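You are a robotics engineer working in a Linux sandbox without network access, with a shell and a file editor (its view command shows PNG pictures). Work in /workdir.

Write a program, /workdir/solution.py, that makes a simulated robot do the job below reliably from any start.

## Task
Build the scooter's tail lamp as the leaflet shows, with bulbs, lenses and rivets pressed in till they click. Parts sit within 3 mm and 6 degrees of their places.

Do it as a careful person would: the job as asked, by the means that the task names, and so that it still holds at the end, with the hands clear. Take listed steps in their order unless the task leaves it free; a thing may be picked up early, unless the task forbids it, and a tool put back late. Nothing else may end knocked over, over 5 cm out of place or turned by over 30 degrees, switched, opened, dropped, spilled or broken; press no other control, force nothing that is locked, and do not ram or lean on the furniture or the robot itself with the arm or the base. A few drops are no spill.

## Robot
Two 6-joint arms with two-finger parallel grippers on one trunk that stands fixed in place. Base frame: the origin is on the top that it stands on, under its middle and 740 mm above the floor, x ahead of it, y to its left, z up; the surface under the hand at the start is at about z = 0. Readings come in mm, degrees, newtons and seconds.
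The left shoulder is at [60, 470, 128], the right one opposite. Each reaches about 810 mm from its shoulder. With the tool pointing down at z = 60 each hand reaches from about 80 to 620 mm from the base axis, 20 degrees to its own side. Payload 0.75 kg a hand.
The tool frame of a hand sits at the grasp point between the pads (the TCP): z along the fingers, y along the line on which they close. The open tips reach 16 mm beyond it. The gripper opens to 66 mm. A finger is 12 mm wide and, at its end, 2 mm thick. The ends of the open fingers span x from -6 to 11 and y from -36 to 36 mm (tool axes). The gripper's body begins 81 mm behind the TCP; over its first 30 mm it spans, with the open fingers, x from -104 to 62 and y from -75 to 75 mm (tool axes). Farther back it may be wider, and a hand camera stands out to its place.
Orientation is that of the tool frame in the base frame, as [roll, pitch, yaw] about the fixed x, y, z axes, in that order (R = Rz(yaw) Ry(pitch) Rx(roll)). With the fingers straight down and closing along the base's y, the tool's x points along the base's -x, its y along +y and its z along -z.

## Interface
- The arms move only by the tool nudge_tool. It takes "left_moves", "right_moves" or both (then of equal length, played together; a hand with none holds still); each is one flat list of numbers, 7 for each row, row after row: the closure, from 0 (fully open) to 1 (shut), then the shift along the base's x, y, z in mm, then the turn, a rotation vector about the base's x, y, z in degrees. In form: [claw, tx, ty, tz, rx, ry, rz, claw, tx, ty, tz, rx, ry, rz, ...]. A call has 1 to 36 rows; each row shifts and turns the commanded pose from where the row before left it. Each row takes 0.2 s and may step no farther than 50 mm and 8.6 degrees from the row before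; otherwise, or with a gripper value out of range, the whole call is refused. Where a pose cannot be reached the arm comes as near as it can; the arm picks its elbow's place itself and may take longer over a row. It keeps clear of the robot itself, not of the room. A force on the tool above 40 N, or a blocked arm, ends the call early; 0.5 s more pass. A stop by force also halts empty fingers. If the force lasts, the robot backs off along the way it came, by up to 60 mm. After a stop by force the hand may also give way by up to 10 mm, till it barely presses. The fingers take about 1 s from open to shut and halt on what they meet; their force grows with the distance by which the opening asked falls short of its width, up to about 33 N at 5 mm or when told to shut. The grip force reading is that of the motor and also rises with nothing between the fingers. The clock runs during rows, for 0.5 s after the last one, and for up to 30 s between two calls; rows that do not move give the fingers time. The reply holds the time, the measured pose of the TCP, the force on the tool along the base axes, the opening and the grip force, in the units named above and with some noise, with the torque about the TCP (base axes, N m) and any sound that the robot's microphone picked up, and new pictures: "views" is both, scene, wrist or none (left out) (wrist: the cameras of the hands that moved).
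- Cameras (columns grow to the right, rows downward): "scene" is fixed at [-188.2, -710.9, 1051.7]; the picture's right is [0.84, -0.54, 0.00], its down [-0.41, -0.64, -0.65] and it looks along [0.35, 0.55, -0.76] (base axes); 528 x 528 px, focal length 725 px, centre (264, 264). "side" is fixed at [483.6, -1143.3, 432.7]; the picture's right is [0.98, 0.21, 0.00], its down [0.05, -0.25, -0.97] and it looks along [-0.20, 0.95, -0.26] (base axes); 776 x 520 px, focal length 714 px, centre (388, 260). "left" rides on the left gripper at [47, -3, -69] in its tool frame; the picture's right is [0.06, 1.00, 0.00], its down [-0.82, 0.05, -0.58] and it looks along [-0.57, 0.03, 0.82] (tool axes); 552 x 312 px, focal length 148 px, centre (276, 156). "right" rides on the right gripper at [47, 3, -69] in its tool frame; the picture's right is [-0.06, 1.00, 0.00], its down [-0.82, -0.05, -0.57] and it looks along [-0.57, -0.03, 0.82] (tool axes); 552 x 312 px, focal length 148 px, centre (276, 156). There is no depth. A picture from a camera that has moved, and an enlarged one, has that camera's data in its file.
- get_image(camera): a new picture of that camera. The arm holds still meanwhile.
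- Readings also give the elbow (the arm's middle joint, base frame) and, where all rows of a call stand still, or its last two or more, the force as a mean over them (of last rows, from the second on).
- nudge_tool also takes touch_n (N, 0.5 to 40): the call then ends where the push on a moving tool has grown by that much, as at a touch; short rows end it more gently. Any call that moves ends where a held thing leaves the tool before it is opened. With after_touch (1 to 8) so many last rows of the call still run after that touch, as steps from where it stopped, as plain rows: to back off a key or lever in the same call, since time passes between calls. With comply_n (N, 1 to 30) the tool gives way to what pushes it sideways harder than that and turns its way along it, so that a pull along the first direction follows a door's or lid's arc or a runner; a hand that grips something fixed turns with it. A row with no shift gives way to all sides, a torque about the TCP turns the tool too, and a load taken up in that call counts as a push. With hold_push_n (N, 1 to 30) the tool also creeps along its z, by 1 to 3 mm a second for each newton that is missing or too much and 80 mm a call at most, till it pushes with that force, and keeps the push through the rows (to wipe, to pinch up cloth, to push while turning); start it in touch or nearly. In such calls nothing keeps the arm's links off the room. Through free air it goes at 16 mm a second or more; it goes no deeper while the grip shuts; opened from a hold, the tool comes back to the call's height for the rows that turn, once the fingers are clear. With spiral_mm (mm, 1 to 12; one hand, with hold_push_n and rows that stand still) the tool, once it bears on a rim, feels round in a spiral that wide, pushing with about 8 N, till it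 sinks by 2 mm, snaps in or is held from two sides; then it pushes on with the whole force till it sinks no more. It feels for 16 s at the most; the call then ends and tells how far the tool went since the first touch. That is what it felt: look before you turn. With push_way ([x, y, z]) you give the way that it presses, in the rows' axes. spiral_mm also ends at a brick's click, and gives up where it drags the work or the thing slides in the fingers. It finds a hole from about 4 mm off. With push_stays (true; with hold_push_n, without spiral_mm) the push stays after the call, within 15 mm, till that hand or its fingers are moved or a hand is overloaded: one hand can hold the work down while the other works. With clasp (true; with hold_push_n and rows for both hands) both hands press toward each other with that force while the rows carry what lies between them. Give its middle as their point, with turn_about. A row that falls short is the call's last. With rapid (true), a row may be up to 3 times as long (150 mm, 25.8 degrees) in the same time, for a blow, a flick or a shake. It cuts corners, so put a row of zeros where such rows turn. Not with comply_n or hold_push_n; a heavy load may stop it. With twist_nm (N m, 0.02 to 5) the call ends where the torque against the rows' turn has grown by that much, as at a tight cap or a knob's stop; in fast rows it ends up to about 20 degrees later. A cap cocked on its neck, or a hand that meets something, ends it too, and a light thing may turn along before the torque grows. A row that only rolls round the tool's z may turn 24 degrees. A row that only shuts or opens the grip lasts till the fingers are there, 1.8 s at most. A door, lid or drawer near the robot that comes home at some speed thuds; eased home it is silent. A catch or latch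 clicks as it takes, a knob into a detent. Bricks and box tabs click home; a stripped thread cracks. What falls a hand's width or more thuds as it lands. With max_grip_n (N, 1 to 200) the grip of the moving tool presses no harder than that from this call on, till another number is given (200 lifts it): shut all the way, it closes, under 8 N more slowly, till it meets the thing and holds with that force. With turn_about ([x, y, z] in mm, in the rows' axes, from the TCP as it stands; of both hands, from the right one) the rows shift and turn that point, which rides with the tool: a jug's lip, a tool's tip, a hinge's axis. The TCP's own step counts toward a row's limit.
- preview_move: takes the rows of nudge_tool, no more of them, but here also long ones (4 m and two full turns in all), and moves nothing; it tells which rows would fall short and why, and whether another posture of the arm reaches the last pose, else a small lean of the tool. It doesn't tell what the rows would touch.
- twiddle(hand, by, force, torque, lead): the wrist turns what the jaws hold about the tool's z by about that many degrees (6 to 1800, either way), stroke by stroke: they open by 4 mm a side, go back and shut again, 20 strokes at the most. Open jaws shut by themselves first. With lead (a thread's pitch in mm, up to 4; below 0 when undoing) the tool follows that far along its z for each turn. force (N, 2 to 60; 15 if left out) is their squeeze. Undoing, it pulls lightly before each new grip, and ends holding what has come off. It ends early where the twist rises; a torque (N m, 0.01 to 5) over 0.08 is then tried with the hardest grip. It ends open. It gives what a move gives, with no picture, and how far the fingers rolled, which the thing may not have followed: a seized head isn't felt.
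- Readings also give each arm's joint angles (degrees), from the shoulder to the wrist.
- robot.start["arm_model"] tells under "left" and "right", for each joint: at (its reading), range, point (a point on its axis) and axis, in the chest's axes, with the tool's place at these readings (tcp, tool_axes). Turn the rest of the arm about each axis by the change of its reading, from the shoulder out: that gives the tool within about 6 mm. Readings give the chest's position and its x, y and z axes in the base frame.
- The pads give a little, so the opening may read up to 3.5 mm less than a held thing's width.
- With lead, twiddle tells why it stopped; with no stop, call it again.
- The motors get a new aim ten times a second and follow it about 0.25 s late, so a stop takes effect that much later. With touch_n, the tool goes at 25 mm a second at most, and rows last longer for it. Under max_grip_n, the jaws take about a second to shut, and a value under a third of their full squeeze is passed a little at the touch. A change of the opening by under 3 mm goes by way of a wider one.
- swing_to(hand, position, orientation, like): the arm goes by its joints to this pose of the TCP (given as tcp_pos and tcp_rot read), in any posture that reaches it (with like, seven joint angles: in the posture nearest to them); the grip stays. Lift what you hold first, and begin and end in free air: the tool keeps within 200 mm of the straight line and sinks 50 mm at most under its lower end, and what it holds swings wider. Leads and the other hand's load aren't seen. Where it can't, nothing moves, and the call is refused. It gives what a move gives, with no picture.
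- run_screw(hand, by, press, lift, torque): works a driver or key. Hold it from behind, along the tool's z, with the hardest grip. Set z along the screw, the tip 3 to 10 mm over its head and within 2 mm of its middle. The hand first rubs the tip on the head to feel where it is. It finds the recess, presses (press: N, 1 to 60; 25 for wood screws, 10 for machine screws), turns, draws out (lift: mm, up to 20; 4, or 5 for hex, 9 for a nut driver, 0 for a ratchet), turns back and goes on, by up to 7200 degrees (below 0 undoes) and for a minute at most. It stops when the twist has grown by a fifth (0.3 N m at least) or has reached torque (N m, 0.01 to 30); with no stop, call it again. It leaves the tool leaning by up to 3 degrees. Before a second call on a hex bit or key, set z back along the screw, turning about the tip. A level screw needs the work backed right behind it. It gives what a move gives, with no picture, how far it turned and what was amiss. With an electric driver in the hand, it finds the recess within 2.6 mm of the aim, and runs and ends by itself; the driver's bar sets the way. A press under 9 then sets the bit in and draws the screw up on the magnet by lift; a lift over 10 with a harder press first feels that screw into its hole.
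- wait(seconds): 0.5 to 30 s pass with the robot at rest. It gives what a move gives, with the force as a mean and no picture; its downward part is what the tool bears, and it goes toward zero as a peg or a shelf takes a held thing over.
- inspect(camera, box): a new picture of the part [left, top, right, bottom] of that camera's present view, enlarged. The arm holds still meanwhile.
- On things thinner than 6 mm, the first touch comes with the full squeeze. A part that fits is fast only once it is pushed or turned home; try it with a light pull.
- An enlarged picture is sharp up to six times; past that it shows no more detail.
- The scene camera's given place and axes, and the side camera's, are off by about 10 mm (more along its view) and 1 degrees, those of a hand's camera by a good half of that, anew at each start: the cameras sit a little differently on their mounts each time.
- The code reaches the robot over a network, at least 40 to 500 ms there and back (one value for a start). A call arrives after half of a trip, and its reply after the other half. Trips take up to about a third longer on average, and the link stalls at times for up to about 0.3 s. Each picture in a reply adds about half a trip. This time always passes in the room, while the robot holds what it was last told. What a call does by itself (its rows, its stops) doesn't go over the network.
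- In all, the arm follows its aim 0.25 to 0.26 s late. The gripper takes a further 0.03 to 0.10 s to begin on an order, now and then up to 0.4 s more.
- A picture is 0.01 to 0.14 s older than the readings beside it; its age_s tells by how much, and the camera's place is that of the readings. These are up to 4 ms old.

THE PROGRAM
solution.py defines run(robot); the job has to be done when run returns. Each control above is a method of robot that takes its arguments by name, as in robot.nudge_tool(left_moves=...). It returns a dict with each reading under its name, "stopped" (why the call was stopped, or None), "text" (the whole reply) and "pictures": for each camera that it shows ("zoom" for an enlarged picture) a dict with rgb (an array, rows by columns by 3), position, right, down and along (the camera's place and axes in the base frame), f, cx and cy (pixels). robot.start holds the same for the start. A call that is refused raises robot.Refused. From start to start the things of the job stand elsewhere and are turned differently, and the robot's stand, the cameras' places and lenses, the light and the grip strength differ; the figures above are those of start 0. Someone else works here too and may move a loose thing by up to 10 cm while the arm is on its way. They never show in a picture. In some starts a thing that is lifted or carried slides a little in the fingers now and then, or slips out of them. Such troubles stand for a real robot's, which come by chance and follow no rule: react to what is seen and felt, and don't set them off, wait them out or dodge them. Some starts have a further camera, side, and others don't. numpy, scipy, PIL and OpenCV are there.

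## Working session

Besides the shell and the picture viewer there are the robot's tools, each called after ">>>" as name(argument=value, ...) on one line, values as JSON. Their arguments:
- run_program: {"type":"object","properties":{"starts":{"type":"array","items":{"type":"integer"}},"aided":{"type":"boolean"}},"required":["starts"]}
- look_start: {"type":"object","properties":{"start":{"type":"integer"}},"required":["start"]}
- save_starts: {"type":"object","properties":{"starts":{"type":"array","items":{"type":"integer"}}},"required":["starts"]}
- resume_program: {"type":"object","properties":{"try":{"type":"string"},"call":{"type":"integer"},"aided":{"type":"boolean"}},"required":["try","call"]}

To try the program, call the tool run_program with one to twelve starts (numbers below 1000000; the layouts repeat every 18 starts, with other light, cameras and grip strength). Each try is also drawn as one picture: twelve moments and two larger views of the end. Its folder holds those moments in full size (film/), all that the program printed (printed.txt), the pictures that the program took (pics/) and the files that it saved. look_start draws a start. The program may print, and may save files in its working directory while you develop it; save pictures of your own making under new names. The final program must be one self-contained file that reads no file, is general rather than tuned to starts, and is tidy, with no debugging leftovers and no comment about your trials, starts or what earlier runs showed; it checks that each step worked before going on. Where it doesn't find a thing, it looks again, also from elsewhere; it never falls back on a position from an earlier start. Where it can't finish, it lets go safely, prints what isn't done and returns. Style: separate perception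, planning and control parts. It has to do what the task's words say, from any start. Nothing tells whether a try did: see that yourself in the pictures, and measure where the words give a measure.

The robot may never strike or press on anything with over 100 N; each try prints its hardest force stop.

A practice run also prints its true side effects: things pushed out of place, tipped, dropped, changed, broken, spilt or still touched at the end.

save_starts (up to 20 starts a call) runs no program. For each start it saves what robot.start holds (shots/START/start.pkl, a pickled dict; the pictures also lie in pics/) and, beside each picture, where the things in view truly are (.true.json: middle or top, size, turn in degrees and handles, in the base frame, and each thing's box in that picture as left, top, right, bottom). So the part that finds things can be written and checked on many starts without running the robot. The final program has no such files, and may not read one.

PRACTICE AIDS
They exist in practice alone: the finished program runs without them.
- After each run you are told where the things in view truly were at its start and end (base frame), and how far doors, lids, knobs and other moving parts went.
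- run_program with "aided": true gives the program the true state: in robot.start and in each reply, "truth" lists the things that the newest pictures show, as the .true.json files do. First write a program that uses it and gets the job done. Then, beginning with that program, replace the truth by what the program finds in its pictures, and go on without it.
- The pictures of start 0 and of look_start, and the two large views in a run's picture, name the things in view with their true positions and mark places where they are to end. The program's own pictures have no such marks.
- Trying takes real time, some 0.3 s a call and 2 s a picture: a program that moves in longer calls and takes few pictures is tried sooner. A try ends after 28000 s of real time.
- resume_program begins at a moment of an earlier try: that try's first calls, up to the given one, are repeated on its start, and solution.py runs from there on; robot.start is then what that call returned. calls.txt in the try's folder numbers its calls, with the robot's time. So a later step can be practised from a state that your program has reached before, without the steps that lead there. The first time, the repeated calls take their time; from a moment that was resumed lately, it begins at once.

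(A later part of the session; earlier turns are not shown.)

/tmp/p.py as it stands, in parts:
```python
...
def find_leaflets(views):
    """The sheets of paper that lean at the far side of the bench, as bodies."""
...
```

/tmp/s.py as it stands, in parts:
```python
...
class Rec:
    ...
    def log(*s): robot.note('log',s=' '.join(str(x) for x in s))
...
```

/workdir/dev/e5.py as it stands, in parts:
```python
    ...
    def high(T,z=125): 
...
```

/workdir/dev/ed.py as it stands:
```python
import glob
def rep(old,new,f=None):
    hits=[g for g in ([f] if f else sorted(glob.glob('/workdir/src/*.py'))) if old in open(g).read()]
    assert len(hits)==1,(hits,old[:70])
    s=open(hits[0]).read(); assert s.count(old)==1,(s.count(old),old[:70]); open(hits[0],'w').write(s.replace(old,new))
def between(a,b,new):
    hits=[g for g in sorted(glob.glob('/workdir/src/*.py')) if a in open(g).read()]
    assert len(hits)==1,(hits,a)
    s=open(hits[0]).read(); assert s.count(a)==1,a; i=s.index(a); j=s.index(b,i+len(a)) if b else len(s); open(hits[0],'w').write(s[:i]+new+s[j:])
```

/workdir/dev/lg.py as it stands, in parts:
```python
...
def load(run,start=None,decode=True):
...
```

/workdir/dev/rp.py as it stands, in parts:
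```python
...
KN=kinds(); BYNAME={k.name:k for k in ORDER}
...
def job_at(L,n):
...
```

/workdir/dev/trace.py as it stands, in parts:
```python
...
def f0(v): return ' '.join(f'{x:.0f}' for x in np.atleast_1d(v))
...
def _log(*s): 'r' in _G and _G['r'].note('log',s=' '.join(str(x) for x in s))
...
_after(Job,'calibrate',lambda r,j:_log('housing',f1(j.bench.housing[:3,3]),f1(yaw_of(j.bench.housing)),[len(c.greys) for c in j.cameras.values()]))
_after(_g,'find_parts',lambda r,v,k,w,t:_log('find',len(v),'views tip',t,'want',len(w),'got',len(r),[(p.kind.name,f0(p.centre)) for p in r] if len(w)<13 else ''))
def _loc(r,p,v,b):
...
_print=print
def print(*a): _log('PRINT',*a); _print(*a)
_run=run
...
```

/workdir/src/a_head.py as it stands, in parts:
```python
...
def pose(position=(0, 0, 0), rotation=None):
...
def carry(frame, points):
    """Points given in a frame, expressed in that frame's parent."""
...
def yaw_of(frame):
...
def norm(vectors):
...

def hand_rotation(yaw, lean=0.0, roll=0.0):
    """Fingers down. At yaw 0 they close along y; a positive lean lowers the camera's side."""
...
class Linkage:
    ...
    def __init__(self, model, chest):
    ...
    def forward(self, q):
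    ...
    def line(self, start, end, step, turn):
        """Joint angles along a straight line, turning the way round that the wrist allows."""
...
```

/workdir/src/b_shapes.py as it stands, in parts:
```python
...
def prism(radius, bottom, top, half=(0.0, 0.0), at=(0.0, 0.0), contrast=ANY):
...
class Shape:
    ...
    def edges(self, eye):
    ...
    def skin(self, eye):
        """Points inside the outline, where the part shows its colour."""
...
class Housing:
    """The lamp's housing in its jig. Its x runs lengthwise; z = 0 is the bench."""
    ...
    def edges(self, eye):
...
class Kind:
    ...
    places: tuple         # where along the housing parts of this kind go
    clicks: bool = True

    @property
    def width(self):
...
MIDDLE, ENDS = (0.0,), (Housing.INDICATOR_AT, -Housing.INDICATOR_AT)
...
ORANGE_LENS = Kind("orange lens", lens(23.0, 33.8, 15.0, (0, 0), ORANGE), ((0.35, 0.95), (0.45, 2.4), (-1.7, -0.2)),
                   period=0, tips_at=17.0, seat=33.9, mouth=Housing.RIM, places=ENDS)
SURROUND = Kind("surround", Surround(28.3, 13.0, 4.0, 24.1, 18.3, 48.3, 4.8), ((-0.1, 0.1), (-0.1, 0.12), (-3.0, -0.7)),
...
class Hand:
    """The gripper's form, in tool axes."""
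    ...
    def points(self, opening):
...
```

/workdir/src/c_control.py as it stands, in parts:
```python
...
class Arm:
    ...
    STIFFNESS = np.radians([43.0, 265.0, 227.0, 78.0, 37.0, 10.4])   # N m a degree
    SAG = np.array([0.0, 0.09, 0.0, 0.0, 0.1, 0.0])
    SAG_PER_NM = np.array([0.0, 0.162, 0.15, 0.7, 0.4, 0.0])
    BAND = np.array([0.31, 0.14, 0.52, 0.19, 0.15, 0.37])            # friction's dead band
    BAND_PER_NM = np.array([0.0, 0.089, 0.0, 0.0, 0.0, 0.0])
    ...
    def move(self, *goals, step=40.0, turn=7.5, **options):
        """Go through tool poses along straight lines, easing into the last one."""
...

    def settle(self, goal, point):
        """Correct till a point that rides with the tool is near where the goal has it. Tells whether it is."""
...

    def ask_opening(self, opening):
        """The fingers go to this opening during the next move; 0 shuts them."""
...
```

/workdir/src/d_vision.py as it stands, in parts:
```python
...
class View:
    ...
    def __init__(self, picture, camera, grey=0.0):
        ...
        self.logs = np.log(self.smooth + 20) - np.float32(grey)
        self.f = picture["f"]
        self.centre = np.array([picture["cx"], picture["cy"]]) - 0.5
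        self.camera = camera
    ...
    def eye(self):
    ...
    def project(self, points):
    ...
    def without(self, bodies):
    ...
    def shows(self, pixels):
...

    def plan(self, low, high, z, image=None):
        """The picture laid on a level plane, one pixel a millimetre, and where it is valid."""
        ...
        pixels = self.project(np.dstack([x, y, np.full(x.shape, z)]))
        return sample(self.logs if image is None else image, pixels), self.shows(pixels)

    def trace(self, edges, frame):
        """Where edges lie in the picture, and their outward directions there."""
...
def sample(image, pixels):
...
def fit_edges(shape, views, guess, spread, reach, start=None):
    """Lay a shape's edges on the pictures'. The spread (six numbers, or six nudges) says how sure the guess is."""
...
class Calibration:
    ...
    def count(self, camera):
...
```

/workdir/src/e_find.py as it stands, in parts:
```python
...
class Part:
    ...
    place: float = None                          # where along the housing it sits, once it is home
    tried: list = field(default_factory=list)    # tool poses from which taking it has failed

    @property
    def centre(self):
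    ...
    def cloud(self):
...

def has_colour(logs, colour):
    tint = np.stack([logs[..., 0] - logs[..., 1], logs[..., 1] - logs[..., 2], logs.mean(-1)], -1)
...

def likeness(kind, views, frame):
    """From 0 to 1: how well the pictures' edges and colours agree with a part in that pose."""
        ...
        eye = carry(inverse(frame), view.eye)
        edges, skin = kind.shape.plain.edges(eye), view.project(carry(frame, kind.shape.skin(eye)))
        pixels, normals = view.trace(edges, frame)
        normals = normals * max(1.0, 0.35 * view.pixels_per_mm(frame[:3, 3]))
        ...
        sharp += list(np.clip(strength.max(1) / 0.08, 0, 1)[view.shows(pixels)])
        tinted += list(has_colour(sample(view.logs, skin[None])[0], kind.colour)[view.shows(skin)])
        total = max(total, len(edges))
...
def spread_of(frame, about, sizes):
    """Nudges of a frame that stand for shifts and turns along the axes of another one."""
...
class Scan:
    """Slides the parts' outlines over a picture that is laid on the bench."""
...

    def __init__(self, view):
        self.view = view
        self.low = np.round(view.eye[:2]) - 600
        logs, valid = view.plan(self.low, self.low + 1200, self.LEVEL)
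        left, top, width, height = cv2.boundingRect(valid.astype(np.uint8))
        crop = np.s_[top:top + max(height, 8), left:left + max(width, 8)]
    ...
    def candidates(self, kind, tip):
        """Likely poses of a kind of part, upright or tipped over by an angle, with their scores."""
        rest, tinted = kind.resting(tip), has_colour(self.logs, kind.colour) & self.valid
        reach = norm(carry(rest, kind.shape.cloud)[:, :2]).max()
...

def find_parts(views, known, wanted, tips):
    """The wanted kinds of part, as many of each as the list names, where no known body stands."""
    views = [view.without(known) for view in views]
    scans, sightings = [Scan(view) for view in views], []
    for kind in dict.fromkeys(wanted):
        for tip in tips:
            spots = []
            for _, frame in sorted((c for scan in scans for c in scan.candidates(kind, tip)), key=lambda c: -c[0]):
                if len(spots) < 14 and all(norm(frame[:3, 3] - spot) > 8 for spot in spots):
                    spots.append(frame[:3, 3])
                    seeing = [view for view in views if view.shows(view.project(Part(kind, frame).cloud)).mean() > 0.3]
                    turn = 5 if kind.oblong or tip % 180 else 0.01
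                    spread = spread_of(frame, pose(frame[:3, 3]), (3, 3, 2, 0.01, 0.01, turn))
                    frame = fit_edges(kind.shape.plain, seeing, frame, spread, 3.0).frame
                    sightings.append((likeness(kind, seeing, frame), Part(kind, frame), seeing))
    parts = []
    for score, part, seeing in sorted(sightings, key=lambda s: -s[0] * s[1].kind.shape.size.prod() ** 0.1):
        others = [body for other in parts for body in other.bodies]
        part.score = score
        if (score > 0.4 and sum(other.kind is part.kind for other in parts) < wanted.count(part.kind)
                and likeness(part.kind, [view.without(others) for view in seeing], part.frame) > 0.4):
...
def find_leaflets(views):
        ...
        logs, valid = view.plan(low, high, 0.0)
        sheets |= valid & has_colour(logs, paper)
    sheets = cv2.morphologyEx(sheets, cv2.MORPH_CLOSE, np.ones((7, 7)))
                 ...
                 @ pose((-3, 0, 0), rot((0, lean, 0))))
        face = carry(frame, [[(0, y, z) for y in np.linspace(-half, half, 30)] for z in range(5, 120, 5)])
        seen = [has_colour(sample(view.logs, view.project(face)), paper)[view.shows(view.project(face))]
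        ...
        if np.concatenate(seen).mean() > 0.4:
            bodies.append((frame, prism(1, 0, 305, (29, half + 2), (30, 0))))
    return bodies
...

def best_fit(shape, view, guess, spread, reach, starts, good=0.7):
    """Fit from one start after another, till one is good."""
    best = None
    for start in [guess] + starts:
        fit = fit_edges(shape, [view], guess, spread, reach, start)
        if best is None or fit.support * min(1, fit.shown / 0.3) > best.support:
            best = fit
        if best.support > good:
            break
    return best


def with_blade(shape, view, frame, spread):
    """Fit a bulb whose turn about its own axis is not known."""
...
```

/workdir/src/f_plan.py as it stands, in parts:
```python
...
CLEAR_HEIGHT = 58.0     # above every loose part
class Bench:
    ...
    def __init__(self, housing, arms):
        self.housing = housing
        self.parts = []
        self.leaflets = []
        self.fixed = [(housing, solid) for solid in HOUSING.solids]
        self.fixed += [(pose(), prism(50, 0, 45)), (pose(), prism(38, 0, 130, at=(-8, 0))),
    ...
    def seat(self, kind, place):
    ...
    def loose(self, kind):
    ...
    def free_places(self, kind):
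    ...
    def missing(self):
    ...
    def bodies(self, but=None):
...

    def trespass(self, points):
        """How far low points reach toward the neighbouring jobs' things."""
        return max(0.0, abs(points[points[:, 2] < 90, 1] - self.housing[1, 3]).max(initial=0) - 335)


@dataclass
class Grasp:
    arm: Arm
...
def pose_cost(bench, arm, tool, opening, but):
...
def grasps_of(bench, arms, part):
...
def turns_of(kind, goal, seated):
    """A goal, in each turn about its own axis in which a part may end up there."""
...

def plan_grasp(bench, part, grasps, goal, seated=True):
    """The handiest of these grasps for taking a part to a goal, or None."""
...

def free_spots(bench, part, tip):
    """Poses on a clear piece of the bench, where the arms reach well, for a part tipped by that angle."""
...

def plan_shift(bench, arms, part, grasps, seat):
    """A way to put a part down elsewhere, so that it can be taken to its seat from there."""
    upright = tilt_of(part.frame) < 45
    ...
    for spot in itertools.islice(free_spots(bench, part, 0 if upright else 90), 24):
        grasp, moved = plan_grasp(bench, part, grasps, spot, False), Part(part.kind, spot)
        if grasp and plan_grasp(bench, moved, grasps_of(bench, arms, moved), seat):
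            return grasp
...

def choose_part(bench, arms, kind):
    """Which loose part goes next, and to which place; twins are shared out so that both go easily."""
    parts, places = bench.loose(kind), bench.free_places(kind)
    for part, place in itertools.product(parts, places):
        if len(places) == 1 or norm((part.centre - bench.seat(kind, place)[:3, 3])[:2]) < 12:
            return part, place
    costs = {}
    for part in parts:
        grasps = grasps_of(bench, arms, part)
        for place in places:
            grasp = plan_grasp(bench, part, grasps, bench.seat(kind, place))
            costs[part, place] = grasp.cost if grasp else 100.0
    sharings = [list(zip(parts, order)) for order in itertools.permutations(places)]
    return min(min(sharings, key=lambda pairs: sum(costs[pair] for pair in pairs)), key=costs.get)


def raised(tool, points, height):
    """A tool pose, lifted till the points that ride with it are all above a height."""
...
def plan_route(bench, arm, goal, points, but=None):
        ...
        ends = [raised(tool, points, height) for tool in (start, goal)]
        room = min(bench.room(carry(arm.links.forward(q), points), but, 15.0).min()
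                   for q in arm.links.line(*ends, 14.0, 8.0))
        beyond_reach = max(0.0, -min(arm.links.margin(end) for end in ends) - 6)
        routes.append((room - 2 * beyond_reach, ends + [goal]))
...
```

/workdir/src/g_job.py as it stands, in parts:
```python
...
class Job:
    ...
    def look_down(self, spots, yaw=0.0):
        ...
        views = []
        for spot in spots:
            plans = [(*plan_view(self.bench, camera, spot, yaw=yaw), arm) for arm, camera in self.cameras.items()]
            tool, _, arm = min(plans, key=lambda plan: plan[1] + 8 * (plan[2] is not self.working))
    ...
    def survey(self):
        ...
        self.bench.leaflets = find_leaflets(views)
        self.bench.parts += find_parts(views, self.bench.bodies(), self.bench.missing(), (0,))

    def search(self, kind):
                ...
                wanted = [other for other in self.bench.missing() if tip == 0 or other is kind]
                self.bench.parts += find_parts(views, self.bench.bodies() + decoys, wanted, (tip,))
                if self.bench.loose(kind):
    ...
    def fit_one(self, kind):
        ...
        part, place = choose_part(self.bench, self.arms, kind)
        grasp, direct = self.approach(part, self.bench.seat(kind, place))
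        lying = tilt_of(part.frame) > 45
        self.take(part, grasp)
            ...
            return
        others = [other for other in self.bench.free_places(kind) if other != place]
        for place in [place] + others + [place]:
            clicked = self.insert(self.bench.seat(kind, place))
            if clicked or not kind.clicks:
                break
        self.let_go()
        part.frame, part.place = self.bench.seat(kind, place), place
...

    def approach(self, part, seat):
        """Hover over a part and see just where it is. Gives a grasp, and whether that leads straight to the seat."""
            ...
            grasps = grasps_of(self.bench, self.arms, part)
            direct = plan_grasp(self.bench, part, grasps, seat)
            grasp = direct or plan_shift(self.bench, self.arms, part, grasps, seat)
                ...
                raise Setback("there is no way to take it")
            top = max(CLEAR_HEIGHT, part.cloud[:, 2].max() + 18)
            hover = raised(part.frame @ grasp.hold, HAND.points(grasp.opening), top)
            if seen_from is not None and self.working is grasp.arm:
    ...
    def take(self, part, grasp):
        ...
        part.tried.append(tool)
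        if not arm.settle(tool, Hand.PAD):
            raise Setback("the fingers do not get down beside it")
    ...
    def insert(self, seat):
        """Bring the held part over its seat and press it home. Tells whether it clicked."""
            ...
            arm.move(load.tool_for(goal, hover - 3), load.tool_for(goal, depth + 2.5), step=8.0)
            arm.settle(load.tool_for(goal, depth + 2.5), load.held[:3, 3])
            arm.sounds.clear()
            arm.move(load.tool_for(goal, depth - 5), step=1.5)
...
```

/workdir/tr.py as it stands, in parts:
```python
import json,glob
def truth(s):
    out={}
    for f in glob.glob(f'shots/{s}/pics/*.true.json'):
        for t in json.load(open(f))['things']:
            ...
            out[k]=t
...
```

```bash
cd /workdir && cat > /tmp/e.py <<'E'
from ed import *
rep("SAG = np.array([0.0, 0.09, 0.0, 0.0, 0.1, 0.0])","SAG = np.array([0.0, 0.02, 0.08, 0.0, 0.03, 0.0])")
rep("BAND = np.array([0.31, 0.14, 0.52, 0.19, 0.15, 0.37])","BAND = np.array([0.27, 0.09, 0.42, 0.15, 0.12, 0.29])")
between("    def settle(","    def ask_opening(",'''    def settle(self, goal, point, within):
        """Correct till a point that rides with the tool is near where the goal has it. Tells whether it is."""
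        for tries_left in (2, 1, 0):
            miss = carry(self.tool, point) - carry(goal, point)
            if norm(miss * (1, 1, 0.6)) < within or miss[2] > 4 or not tries_left:
                return norm(miss) < 4
            self.move(goal, step=4.0, rest=0)

''')
rep("arm.settle(tool, Hand.PAD)","arm.settle(tool, Hand.PAD, 2.2)")
rep("load.held[:3, 3])\n            arm.sounds.clear()","load.held[:3, 3], 1.4)\n            arm.sounds.clear()")
# colour with clipping
between("def has_colour(","def likeness(","")
rep("""        self.f = picture["f"]
""","""        self.ceiling = np.log(247 + 20) - grey
        self.f = picture["f"]
""")
rep("""    def plan(self, low, high, z, image=None):""",'''    def has_colour(self, logs, colour):
        """Which of these pixels may be of a colour. An overexposed channel is truly brighter than it reads."""
        most = logs + 0.25 * (logs > self.ceiling)
        (low, high), brightness = np.transpose(colour), logs.mean(-1)
        tinted = (most[..., :2] - logs[..., 1:] > low[:2]) & (logs[..., :2] - most[..., 1:] < high[:2])
        return tinted.all(-1) & (brightness > low[2]) & (brightness < high[2])

    def coloured(self, points, colour):
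        """For each of these points that is in view, whether it has a colour."""
        pixels = self.project(points)
        return self.has_colour(sample(self.logs, pixels[None])[0], colour)[self.shows(pixels)]

    def plan(self, low, high, z):''')
rep("sample(self.logs if image is None else image, pixels)","sample(self.logs, pixels)")
rep("""        edges, skin = kind.shape.plain.edges(eye), view.project(carry(frame, kind.shape.skin(eye)))
""","""        edges = kind.shape.plain.edges(eye)
""")
rep("list(has_colour(sample(view.logs, skin[None])[0], kind.colour)[view.shows(skin)])","list(view.coloured(carry(frame, kind.shape.skin(eye)), kind.colour))")
rep("has_colour(self.logs, kind.colour) & self.valid","self.view.has_colour(self.logs, kind.colour) & self.valid")
rep("valid & has_colour(logs, paper)","valid & view.has_colour(logs, paper)")
between("        face = carry(frame, [[","            bodies.append((frame, prism(1, 0, 305",'''        face = carry(frame, [(0, y, z) for y in np.linspace(-half, half, 30) for z in range(5, 120, 5)])
        if np.concatenate([view.coloured(face, paper) for view in views]).mean() > 0.4:
''')
rep("        part.score = score\n","")
# work area
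rep('''    def __init__(self, view):
        self.view = view
        self.low = np.round(view.eye[:2]) - 600
        logs, valid = view.plan(self.low, self.low + 1200, self.LEVEL)
''','''    def __init__(self, view, area):
        self.view = view
        self.low, high = np.round(area)
        logs, valid = view.plan(self.low, high, self.LEVEL)
''')
rep('''def find_parts(views, known, wanted, tips):
    """The wanted kinds of part, as many of each as the list names, where no known body stands."""
    views = [view.without(known) for view in views]
    scans, sightings = [Scan(view) for view in views], []
    for kind in dict.fromkeys(wanted):
        for tip in tips:
            spots = []
            for _, frame in sorted((c for scan in scans for c in scan.candidates(kind, tip)), key=lambda c: -c[0]):
                if len(spots) < 14 and all(norm(frame[:3, 3] - spot) > 8 for spot in spots):
                    spots.append(frame[:3, 3])
                    seeing = [view for view in views if view.shows(view.project(Part(kind, frame).cloud)).mean() > 0.3]
                    turn = 5 if kind.oblong or tip % 180 else 0.01
                    spread = spread_of(frame, pose(frame[:3, 3]), (3, 3, 2, 0.01, 0.01, turn))
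                    frame = fit_edges(kind.shape.plain, seeing, frame, spread, 3.0).frame
                    sightings.append((likeness(kind, seeing, frame), Part(kind, frame), seeing))
''','''def find_parts(views, area, known, wanted, tip):
    """The wanted kinds of part, as many of each as the list names, where no known body stands."""
    views = [view.without(known) for view in views]
    scans, sightings = [Scan(view, area) for view in views], []
    for kind in dict.fromkeys(wanted):
        spots = []
        for _, frame in sorted((c for scan in scans for c in scan.candidates(kind, tip)), key=lambda c: -c[0]):
            if len(spots) < 14 and all(norm(frame[:3, 3] - spot) > 8 for spot in spots):
                spots.append(frame[:3, 3])
                seeing = [view for view in views if view.shows(view.project(Part(kind, frame).cloud)).mean() > 0.3]
                turn = 5 if kind.oblong or tip % 180 else 0.01
                spread = spread_of(frame, pose(frame[:3, 3]), (3, 3, 2, 0.01, 0.01, turn))
                frame = fit_edges(kind.shape.plain, seeing, frame, spread, 3.0).frame
                sightings.append((likeness(kind, seeing, frame), Part(kind, frame), seeing))
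''')
rep("""        self.housing = housing
        self.parts = []
""","""        self.housing = housing
        self.area = np.array([(-70, -430), (640, 430)]) + (0, housing[1, 3] / 2)     # this job's share of the bench
        self.parts = []
""")
rep("find_parts(views, self.bench.bodies(), self.bench.missing(), (0,))","find_parts(views, self.bench.area, self.bench.bodies(), self.bench.missing(), 0)")
rep("find_parts(views, self.bench.bodies() + decoys, wanted, (tip,))","find_parts(views, self.bench.area, self.bench.bodies() + decoys, wanted, tip)")
rep("""        for spot in spots:
            plans =""","""        for spot in np.clip(spots, (60, -340), (520, 340)):
            plans =""")
between("def best_fit(","def with_blade(",'''def best_fit(shape, view, guess, spread, reach, starts, good=0.7):
    """Fit from a guess and, while that is not good, from other starts; one of those has to do clearly better."""
    best = fit_edges(shape, [view], guess, spread, reach)
    for start in starts:
        if best.support > good:
            break
        fit = fit_edges(shape, [view], guess, spread, reach, start)
        if fit.support * min(1, fit.shown / 0.3) > best.support + 0.07:
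            best = fit
    return best


''')
between("def plan_grasp(","def free_spots(",'''def plan_grasp(bench, part, grasps, goals, seated=True):
    """The handiest of these grasps that can take a part to each of some goals, or None."""
    best, known = None, {}

    def put_cost(grasp, frame):
        key = grasp.arm.side, tuple(np.round(frame @ grasp.hold, 2).ravel())
        if key not in known:
            known[key] = pose_cost(bench, grasp.arm, frame @ grasp.hold, grasp.width + 6, part)
        return known[key]

    turns = [turns_of(part.kind, goal, seated) for goal in goals]
    for grasp in sorted(grasps, key=lambda g: g.cost):
        if best and grasp.cost > best.cost:
            break
        puts = [min(frames, key=lambda frame: put_cost(grasp, frame)) for frames in turns]
        cost = grasp.cost + sum(put_cost(grasp, frame) for frame in puts)
        if cost < (best.cost if best else np.inf):
            best = replace(grasp, cost=cost, goal=puts[0])
    return best


''')
rep("plan_grasp(bench, part, grasps, spot, False)","plan_grasp(bench, part, grasps, [spot], False)")
rep("grasps_of(bench, arms, moved), seat)","grasps_of(bench, arms, moved), [seat])")
between("def choose_part(","def raised(",'''def choose_part(bench, arms, kind):
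    """Which loose part goes next, and to which place; twins are shared out so that both go easily."""
    parts, places = bench.loose(kind), bench.free_places(kind)
    if len(places) == 1:
        return parts[0], places[0]
    costs = {}
    for part in parts:
        grasps = grasps_of(bench, arms, part)
        for place in places:
            grasp = plan_grasp(bench, part, grasps, [bench.seat(kind, place)])
            in_the_way = norm((part.centre - bench.seat(kind, place)[:3, 3])[:2]) < 25
            costs[part, place] = (grasp.cost if grasp else 100) + 400 * part.refused.count(place) - 200 * in_the_way
    sharings = [list(zip(parts, order)) for order in itertools.permutations(places)]
    return min(min(sharings, key=lambda pairs: sum(costs[pair] for pair in pairs)), key=costs.get)


''')
rep("""    tried: list = field(default_factory=list)    # tool poses from which taking it has failed
""","""    tried: list = field(default_factory=list)    # tool poses from which taking it has failed
    refused: list = field(default_factory=list)  # places where it has not clicked
""")
rep("""    clicks: bool = True
""","""    clicks: bool = True
    handed: bool = False  # the two look alike, but each catches in one of the places only
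""")
rep("seat=33.9, mouth=Housing.RIM, places=ENDS)","seat=33.9, mouth=Housing.RIM, places=ENDS, handed=True)")
rep("""        grasp, direct = self.approach(part, self.bench.seat(kind, place))
""","""        places = [place] + [other for other in self.bench.free_places(kind)
                            if kind.handed and other != place and other not in part.refused]
        grasp, direct = self.approach(part, [self.bench.seat(kind, place) for place in places])
""")
rep("""        others = [other for other in self.bench.free_places(kind) if other != place]
        for place in [place] + others + [place]:
            clicked = self.insert(self.bench.seat(kind, place))
            if clicked or not kind.clicks:
                break
""","""        for place in places * 2:
            clicked = self.insert(self.bench.seat(kind, place))
            if clicked or not kind.clicks:
                break
            part.refused.append(place)
""")
rep("def approach(self, part, seat):","def approach(self, part, seats):")
rep("direct = plan_grasp(self.bench, part, grasps, seat)","direct = plan_grasp(self.bench, part, grasps, seats) or plan_grasp(self.bench, part, grasps, seats[:1])")
rep("part, grasps, seat)\n            if not grasp","part, grasps, seats[0])\n            if not grasp")
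rep("lambda r,v,k,w,t:_log('find'","lambda r,v,a,k,w,t:_log('find'","/workdir/dev/trace.py")
rep("[(p.kind.name,f0(p.centre)) for p in r] if len(w)<13 else ''","[(p.kind.name,f0(p.centre),f'{likeness(p.kind,v,p.frame):.2f}') for p in r if len(w)<13 or likeness(p.kind,v,p.frame)<.6]","/workdir/dev/trace.py")
E
./py /tmp/e.py && ./build && cat > dev/det.py <<'E'
"""det.py run:start ... -> detector on the first survey"""
from rp import *
for a in sys.argv[1:]:
    run,s=map(int,a.split(':')); L=load(run,s); j=job_at(L,0); n0=[e['n'] for e in L if e.get('tag')=='state'][0]; V=[v for v in views(L) if v.n<=n0][-13:]; b=j.bench; b.parts=[]
    t0=time.time(); b.leaflets=lf=find_leaflets(V); T=[t for t in truth(s%18) if t['name'] in KN]
    P=find_parts(V,b.area,b.bodies(),b.missing()*3,0); W=[v.without(b.bodies()) for v in V]
    print(s,round(time.time()-t0),[(f[:2,3].round().tolist(),round(yaw_of(f)),round(x.half[1])) for f,x in lf]); good=[];bad=[]
    for p in P:
        sc=likeness(p.kind,[v for v in W if v.shows(v.project(p.cloud)).mean()>.3],p.frame)
        m=[t for t in T if KN[t['name']] is p.kind and norm(p.centre-t['centre'])<12]
        if m: T.remove(m[0]); good.append(f"{p.kind.name[:2]+p.kind.name.split()[-1][0]} {sc:.2f}")
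        else: bad.append(f"{p.kind.name} {sc:.2f} {p.centre.round()}")
    print('  ',', '.join(good)); print('   FALSE',bad,'MISSED',[(t['name'],t['centre']) for t in T])
E
./py dev/det.py 14:48 14:45 & DRY=1 ./py dev/dry.py 0 1 | tr -d "',"; wait
```

```text
The tail lamp is built.
0 [l10:9.1 l10:4.7 r0:5.2 r10:8.0 r10:8.4 l10:7.9 r10:8.5 l20:4.3 l20:4.4 l10:8.4 r10:7.6 r10:7.3 r10:9.0 cpu 30]
The tail lamp is built.
1 [r10:4.9 l10:4.7 r10:4.7 r10:8.0 r10:8.1 r10:7.9 r0:8.4 l20:5.3 r20:3.9 r10:5.5 l20:10.8 r10:9.0 r20:22.2 cpu 58]
48 54 [([542.0, -38.0], 0, 215), ([533.0, -464.0], 0, 28)]
   rel 0.87, sus 0.84, orl 0.84, orl 0.83, lor 0.86, rir 1.00, ror 0.85, orb 0.93, ror 0.81, rir 0.89, orb 0.85, clb 0.79, clb 0.76
   FALSE ['clear bulb 0.57 [ 275. -437.   20.]'] MISSED []
45 49 [([533.0, -460.0], 0, 25), ([512.0, -43.0], 2, 216)]
   sus 0.90, rel 0.89, orl 0.88, clb 1.00, clb 0.98, orl 0.81, orb 1.00, orb 0.57, ror 0.84, lor 0.77, ror 0.83, rir 0.93, rir 0.89
   FALSE ['clear bulb 0.59 [ 277. -435.   20.]'] MISSED []
```

```bash
cd /workdir && cat > /tmp/v.py <<'E'
from rp import *
for s in range(18):
    C=np.array([t['centre'] for t in truth(s) if t['name'] in KN]); print(s,C.min(0)[:2],C.max(0)[:2],end=' | ')
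print(); print(sorted({(t['name'],tuple(np.round(t['centre'],-1).tolist()),tuple(t['size'])) for s in (0,1,2,3) for t in truth(s) if t['name'] not in KN}))
E
./py /tmp/v.py
```

```text
Traceback (most recent call last):
  File "/tmp/v.py", line 3, in <module>
    C=np.array([t['centre'] for t in truth(s) if t['name'] in KN]); print(s,C.min(0)[:2],C.max(0)[:2],end=' | ')
                                                                    ~~~~~^^^^^^^^^^^^^^^^^^^^^^^^^^^^^^^^^^^^^^^
TypeError: print() got an unexpected keyword argument 'end'
```

```bash
cd /workdir && sed -i "s/^def print(\*a): _log('PRINT',\*a); _print(\*a)/def print(*a,**k): _log('PRINT',*a); _print(*a,**k)/" dev/trace.py && ./build && ./py /tmp/v.py
```

```text
0 [  95. -298.] [462. 278.] | 1 [ 120. -300.] [493. 240.] | 2 [  86. -242.] [464. 303.] | 3 [  82. -346.] [465. 200.] | 4 [ 111. -261.] [474. 396.] | 5 [ 113. -289.] [486. 364.] | 6 [ 146. -332.] [507. 220.] | 7 [ 112. -324.] [456. 336.] | 8 [  84. -335.] [494. 225.] | 9 [ 146. -327.] [465. 277.] | 10 [  52. -300.] [463. 264.] | 11 [ 140. -269.] [522. 312.] | 12 [  75. -261.] [443. 203.] | 13 [ 131. -323.] [470. 263.] | 14 [ 147. -334.] [494. 296.] | 15 [  65. -342.] [579. 174.] | 16 [ 104. -290.] [461. 260.] | 17 [ 147. -252.] [478. 251.] | 
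[('bulb board', (300.0, -260.0, 10.0), (96.0, 157.0, 19.0)), ('hollow dowel', (220.0, -400.0, 20.0), (12.0, 12.0, 20.0)), ('large lapped valve', (270.0, -400.0, 40.0), (25.0, 25.0, 68.0)), ('red rubber seal', (380.0, -430.0, 10.0), (108.0, 87.0, 3.0)), ('small lapped valve', (270.0, -460.0, 40.0), (21.0, 21.0, 68.0))]
```

```bash
cd /workdir && cat > /tmp/e.py <<'E'
from ed import *
rep("""        self.area = np.array([(-70, -430), (640, 430)]) + (0, housing[1, 3] / 2)     # this job's share of the bench
""","""        self.area = np.array([(0, -335), (600, 425)]) + (0, housing[1, 3])     # this job's share of the bench
""")
rep("self.low, high = np.round(area)","self.low, high = np.round(area + [[-80], [80]])")
between("    def trespass(","@dataclass\nclass Grasp",'''    def trespass(self, points):
        """How far low points reach in among the neighbouring jobs' things."""
        return outside(self.area, points[points[:, 2] < 90])[:, 1].max(initial=0)


''')
rep('''def hand_rotation(''','''def outside(area, points):
    """How far points lie beyond a level rectangle (its lowest and highest corner), in x and y."""
    return abs(points[..., :2] - np.clip(points[..., :2], *area))


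def hand_rotation(''')
rep("""                sightings.append((likeness(kind, seeing, frame), Part(kind, frame), seeing))
""","""                trust = 0.6 if outside(area, frame[:3, 3]).any() else 1.0
                sightings.append((trust * likeness(kind, seeing, frame), Part(kind, frame), seeing))
""")
rep("""            top = max(CLEAR_HEIGHT, part.cloud[:, 2].max() + 18)
""","""            top = 120.0 if self.bench.trespass(part.cloud) else max(CLEAR_HEIGHT, part.cloud[:, 2].max() + 18)
""")
rep("""        room = min(bench.room(carry(arm.links.forward(q), points), but, 15.0).min()
                   for q in arm.links.line(*ends, 14.0, 8.0))
""","""        clouds = [carry(arm.links.forward(q), points) for q in arm.links.line(*ends, 14.0, 8.0)]
        room = min(bench.room(cloud, but, 15.0).min() - min(bench.trespass(cloud), 8.0) for cloud in clouds)
""")
E
./py /tmp/e.py && ./build && DRY=1 ./py dev/dry.py 3 | tr -d "',"
```

```text
The tail lamp is built.
3 [r10:5.4 l10:4.7 r10:5.0 l10:7.8 r10:8.3 r10:8.2 r0:8.9 l20:5.0 r10:2.7 l10:2.8 r10:8.8 r10:7.4 l20:7.4 cpu 32]
```

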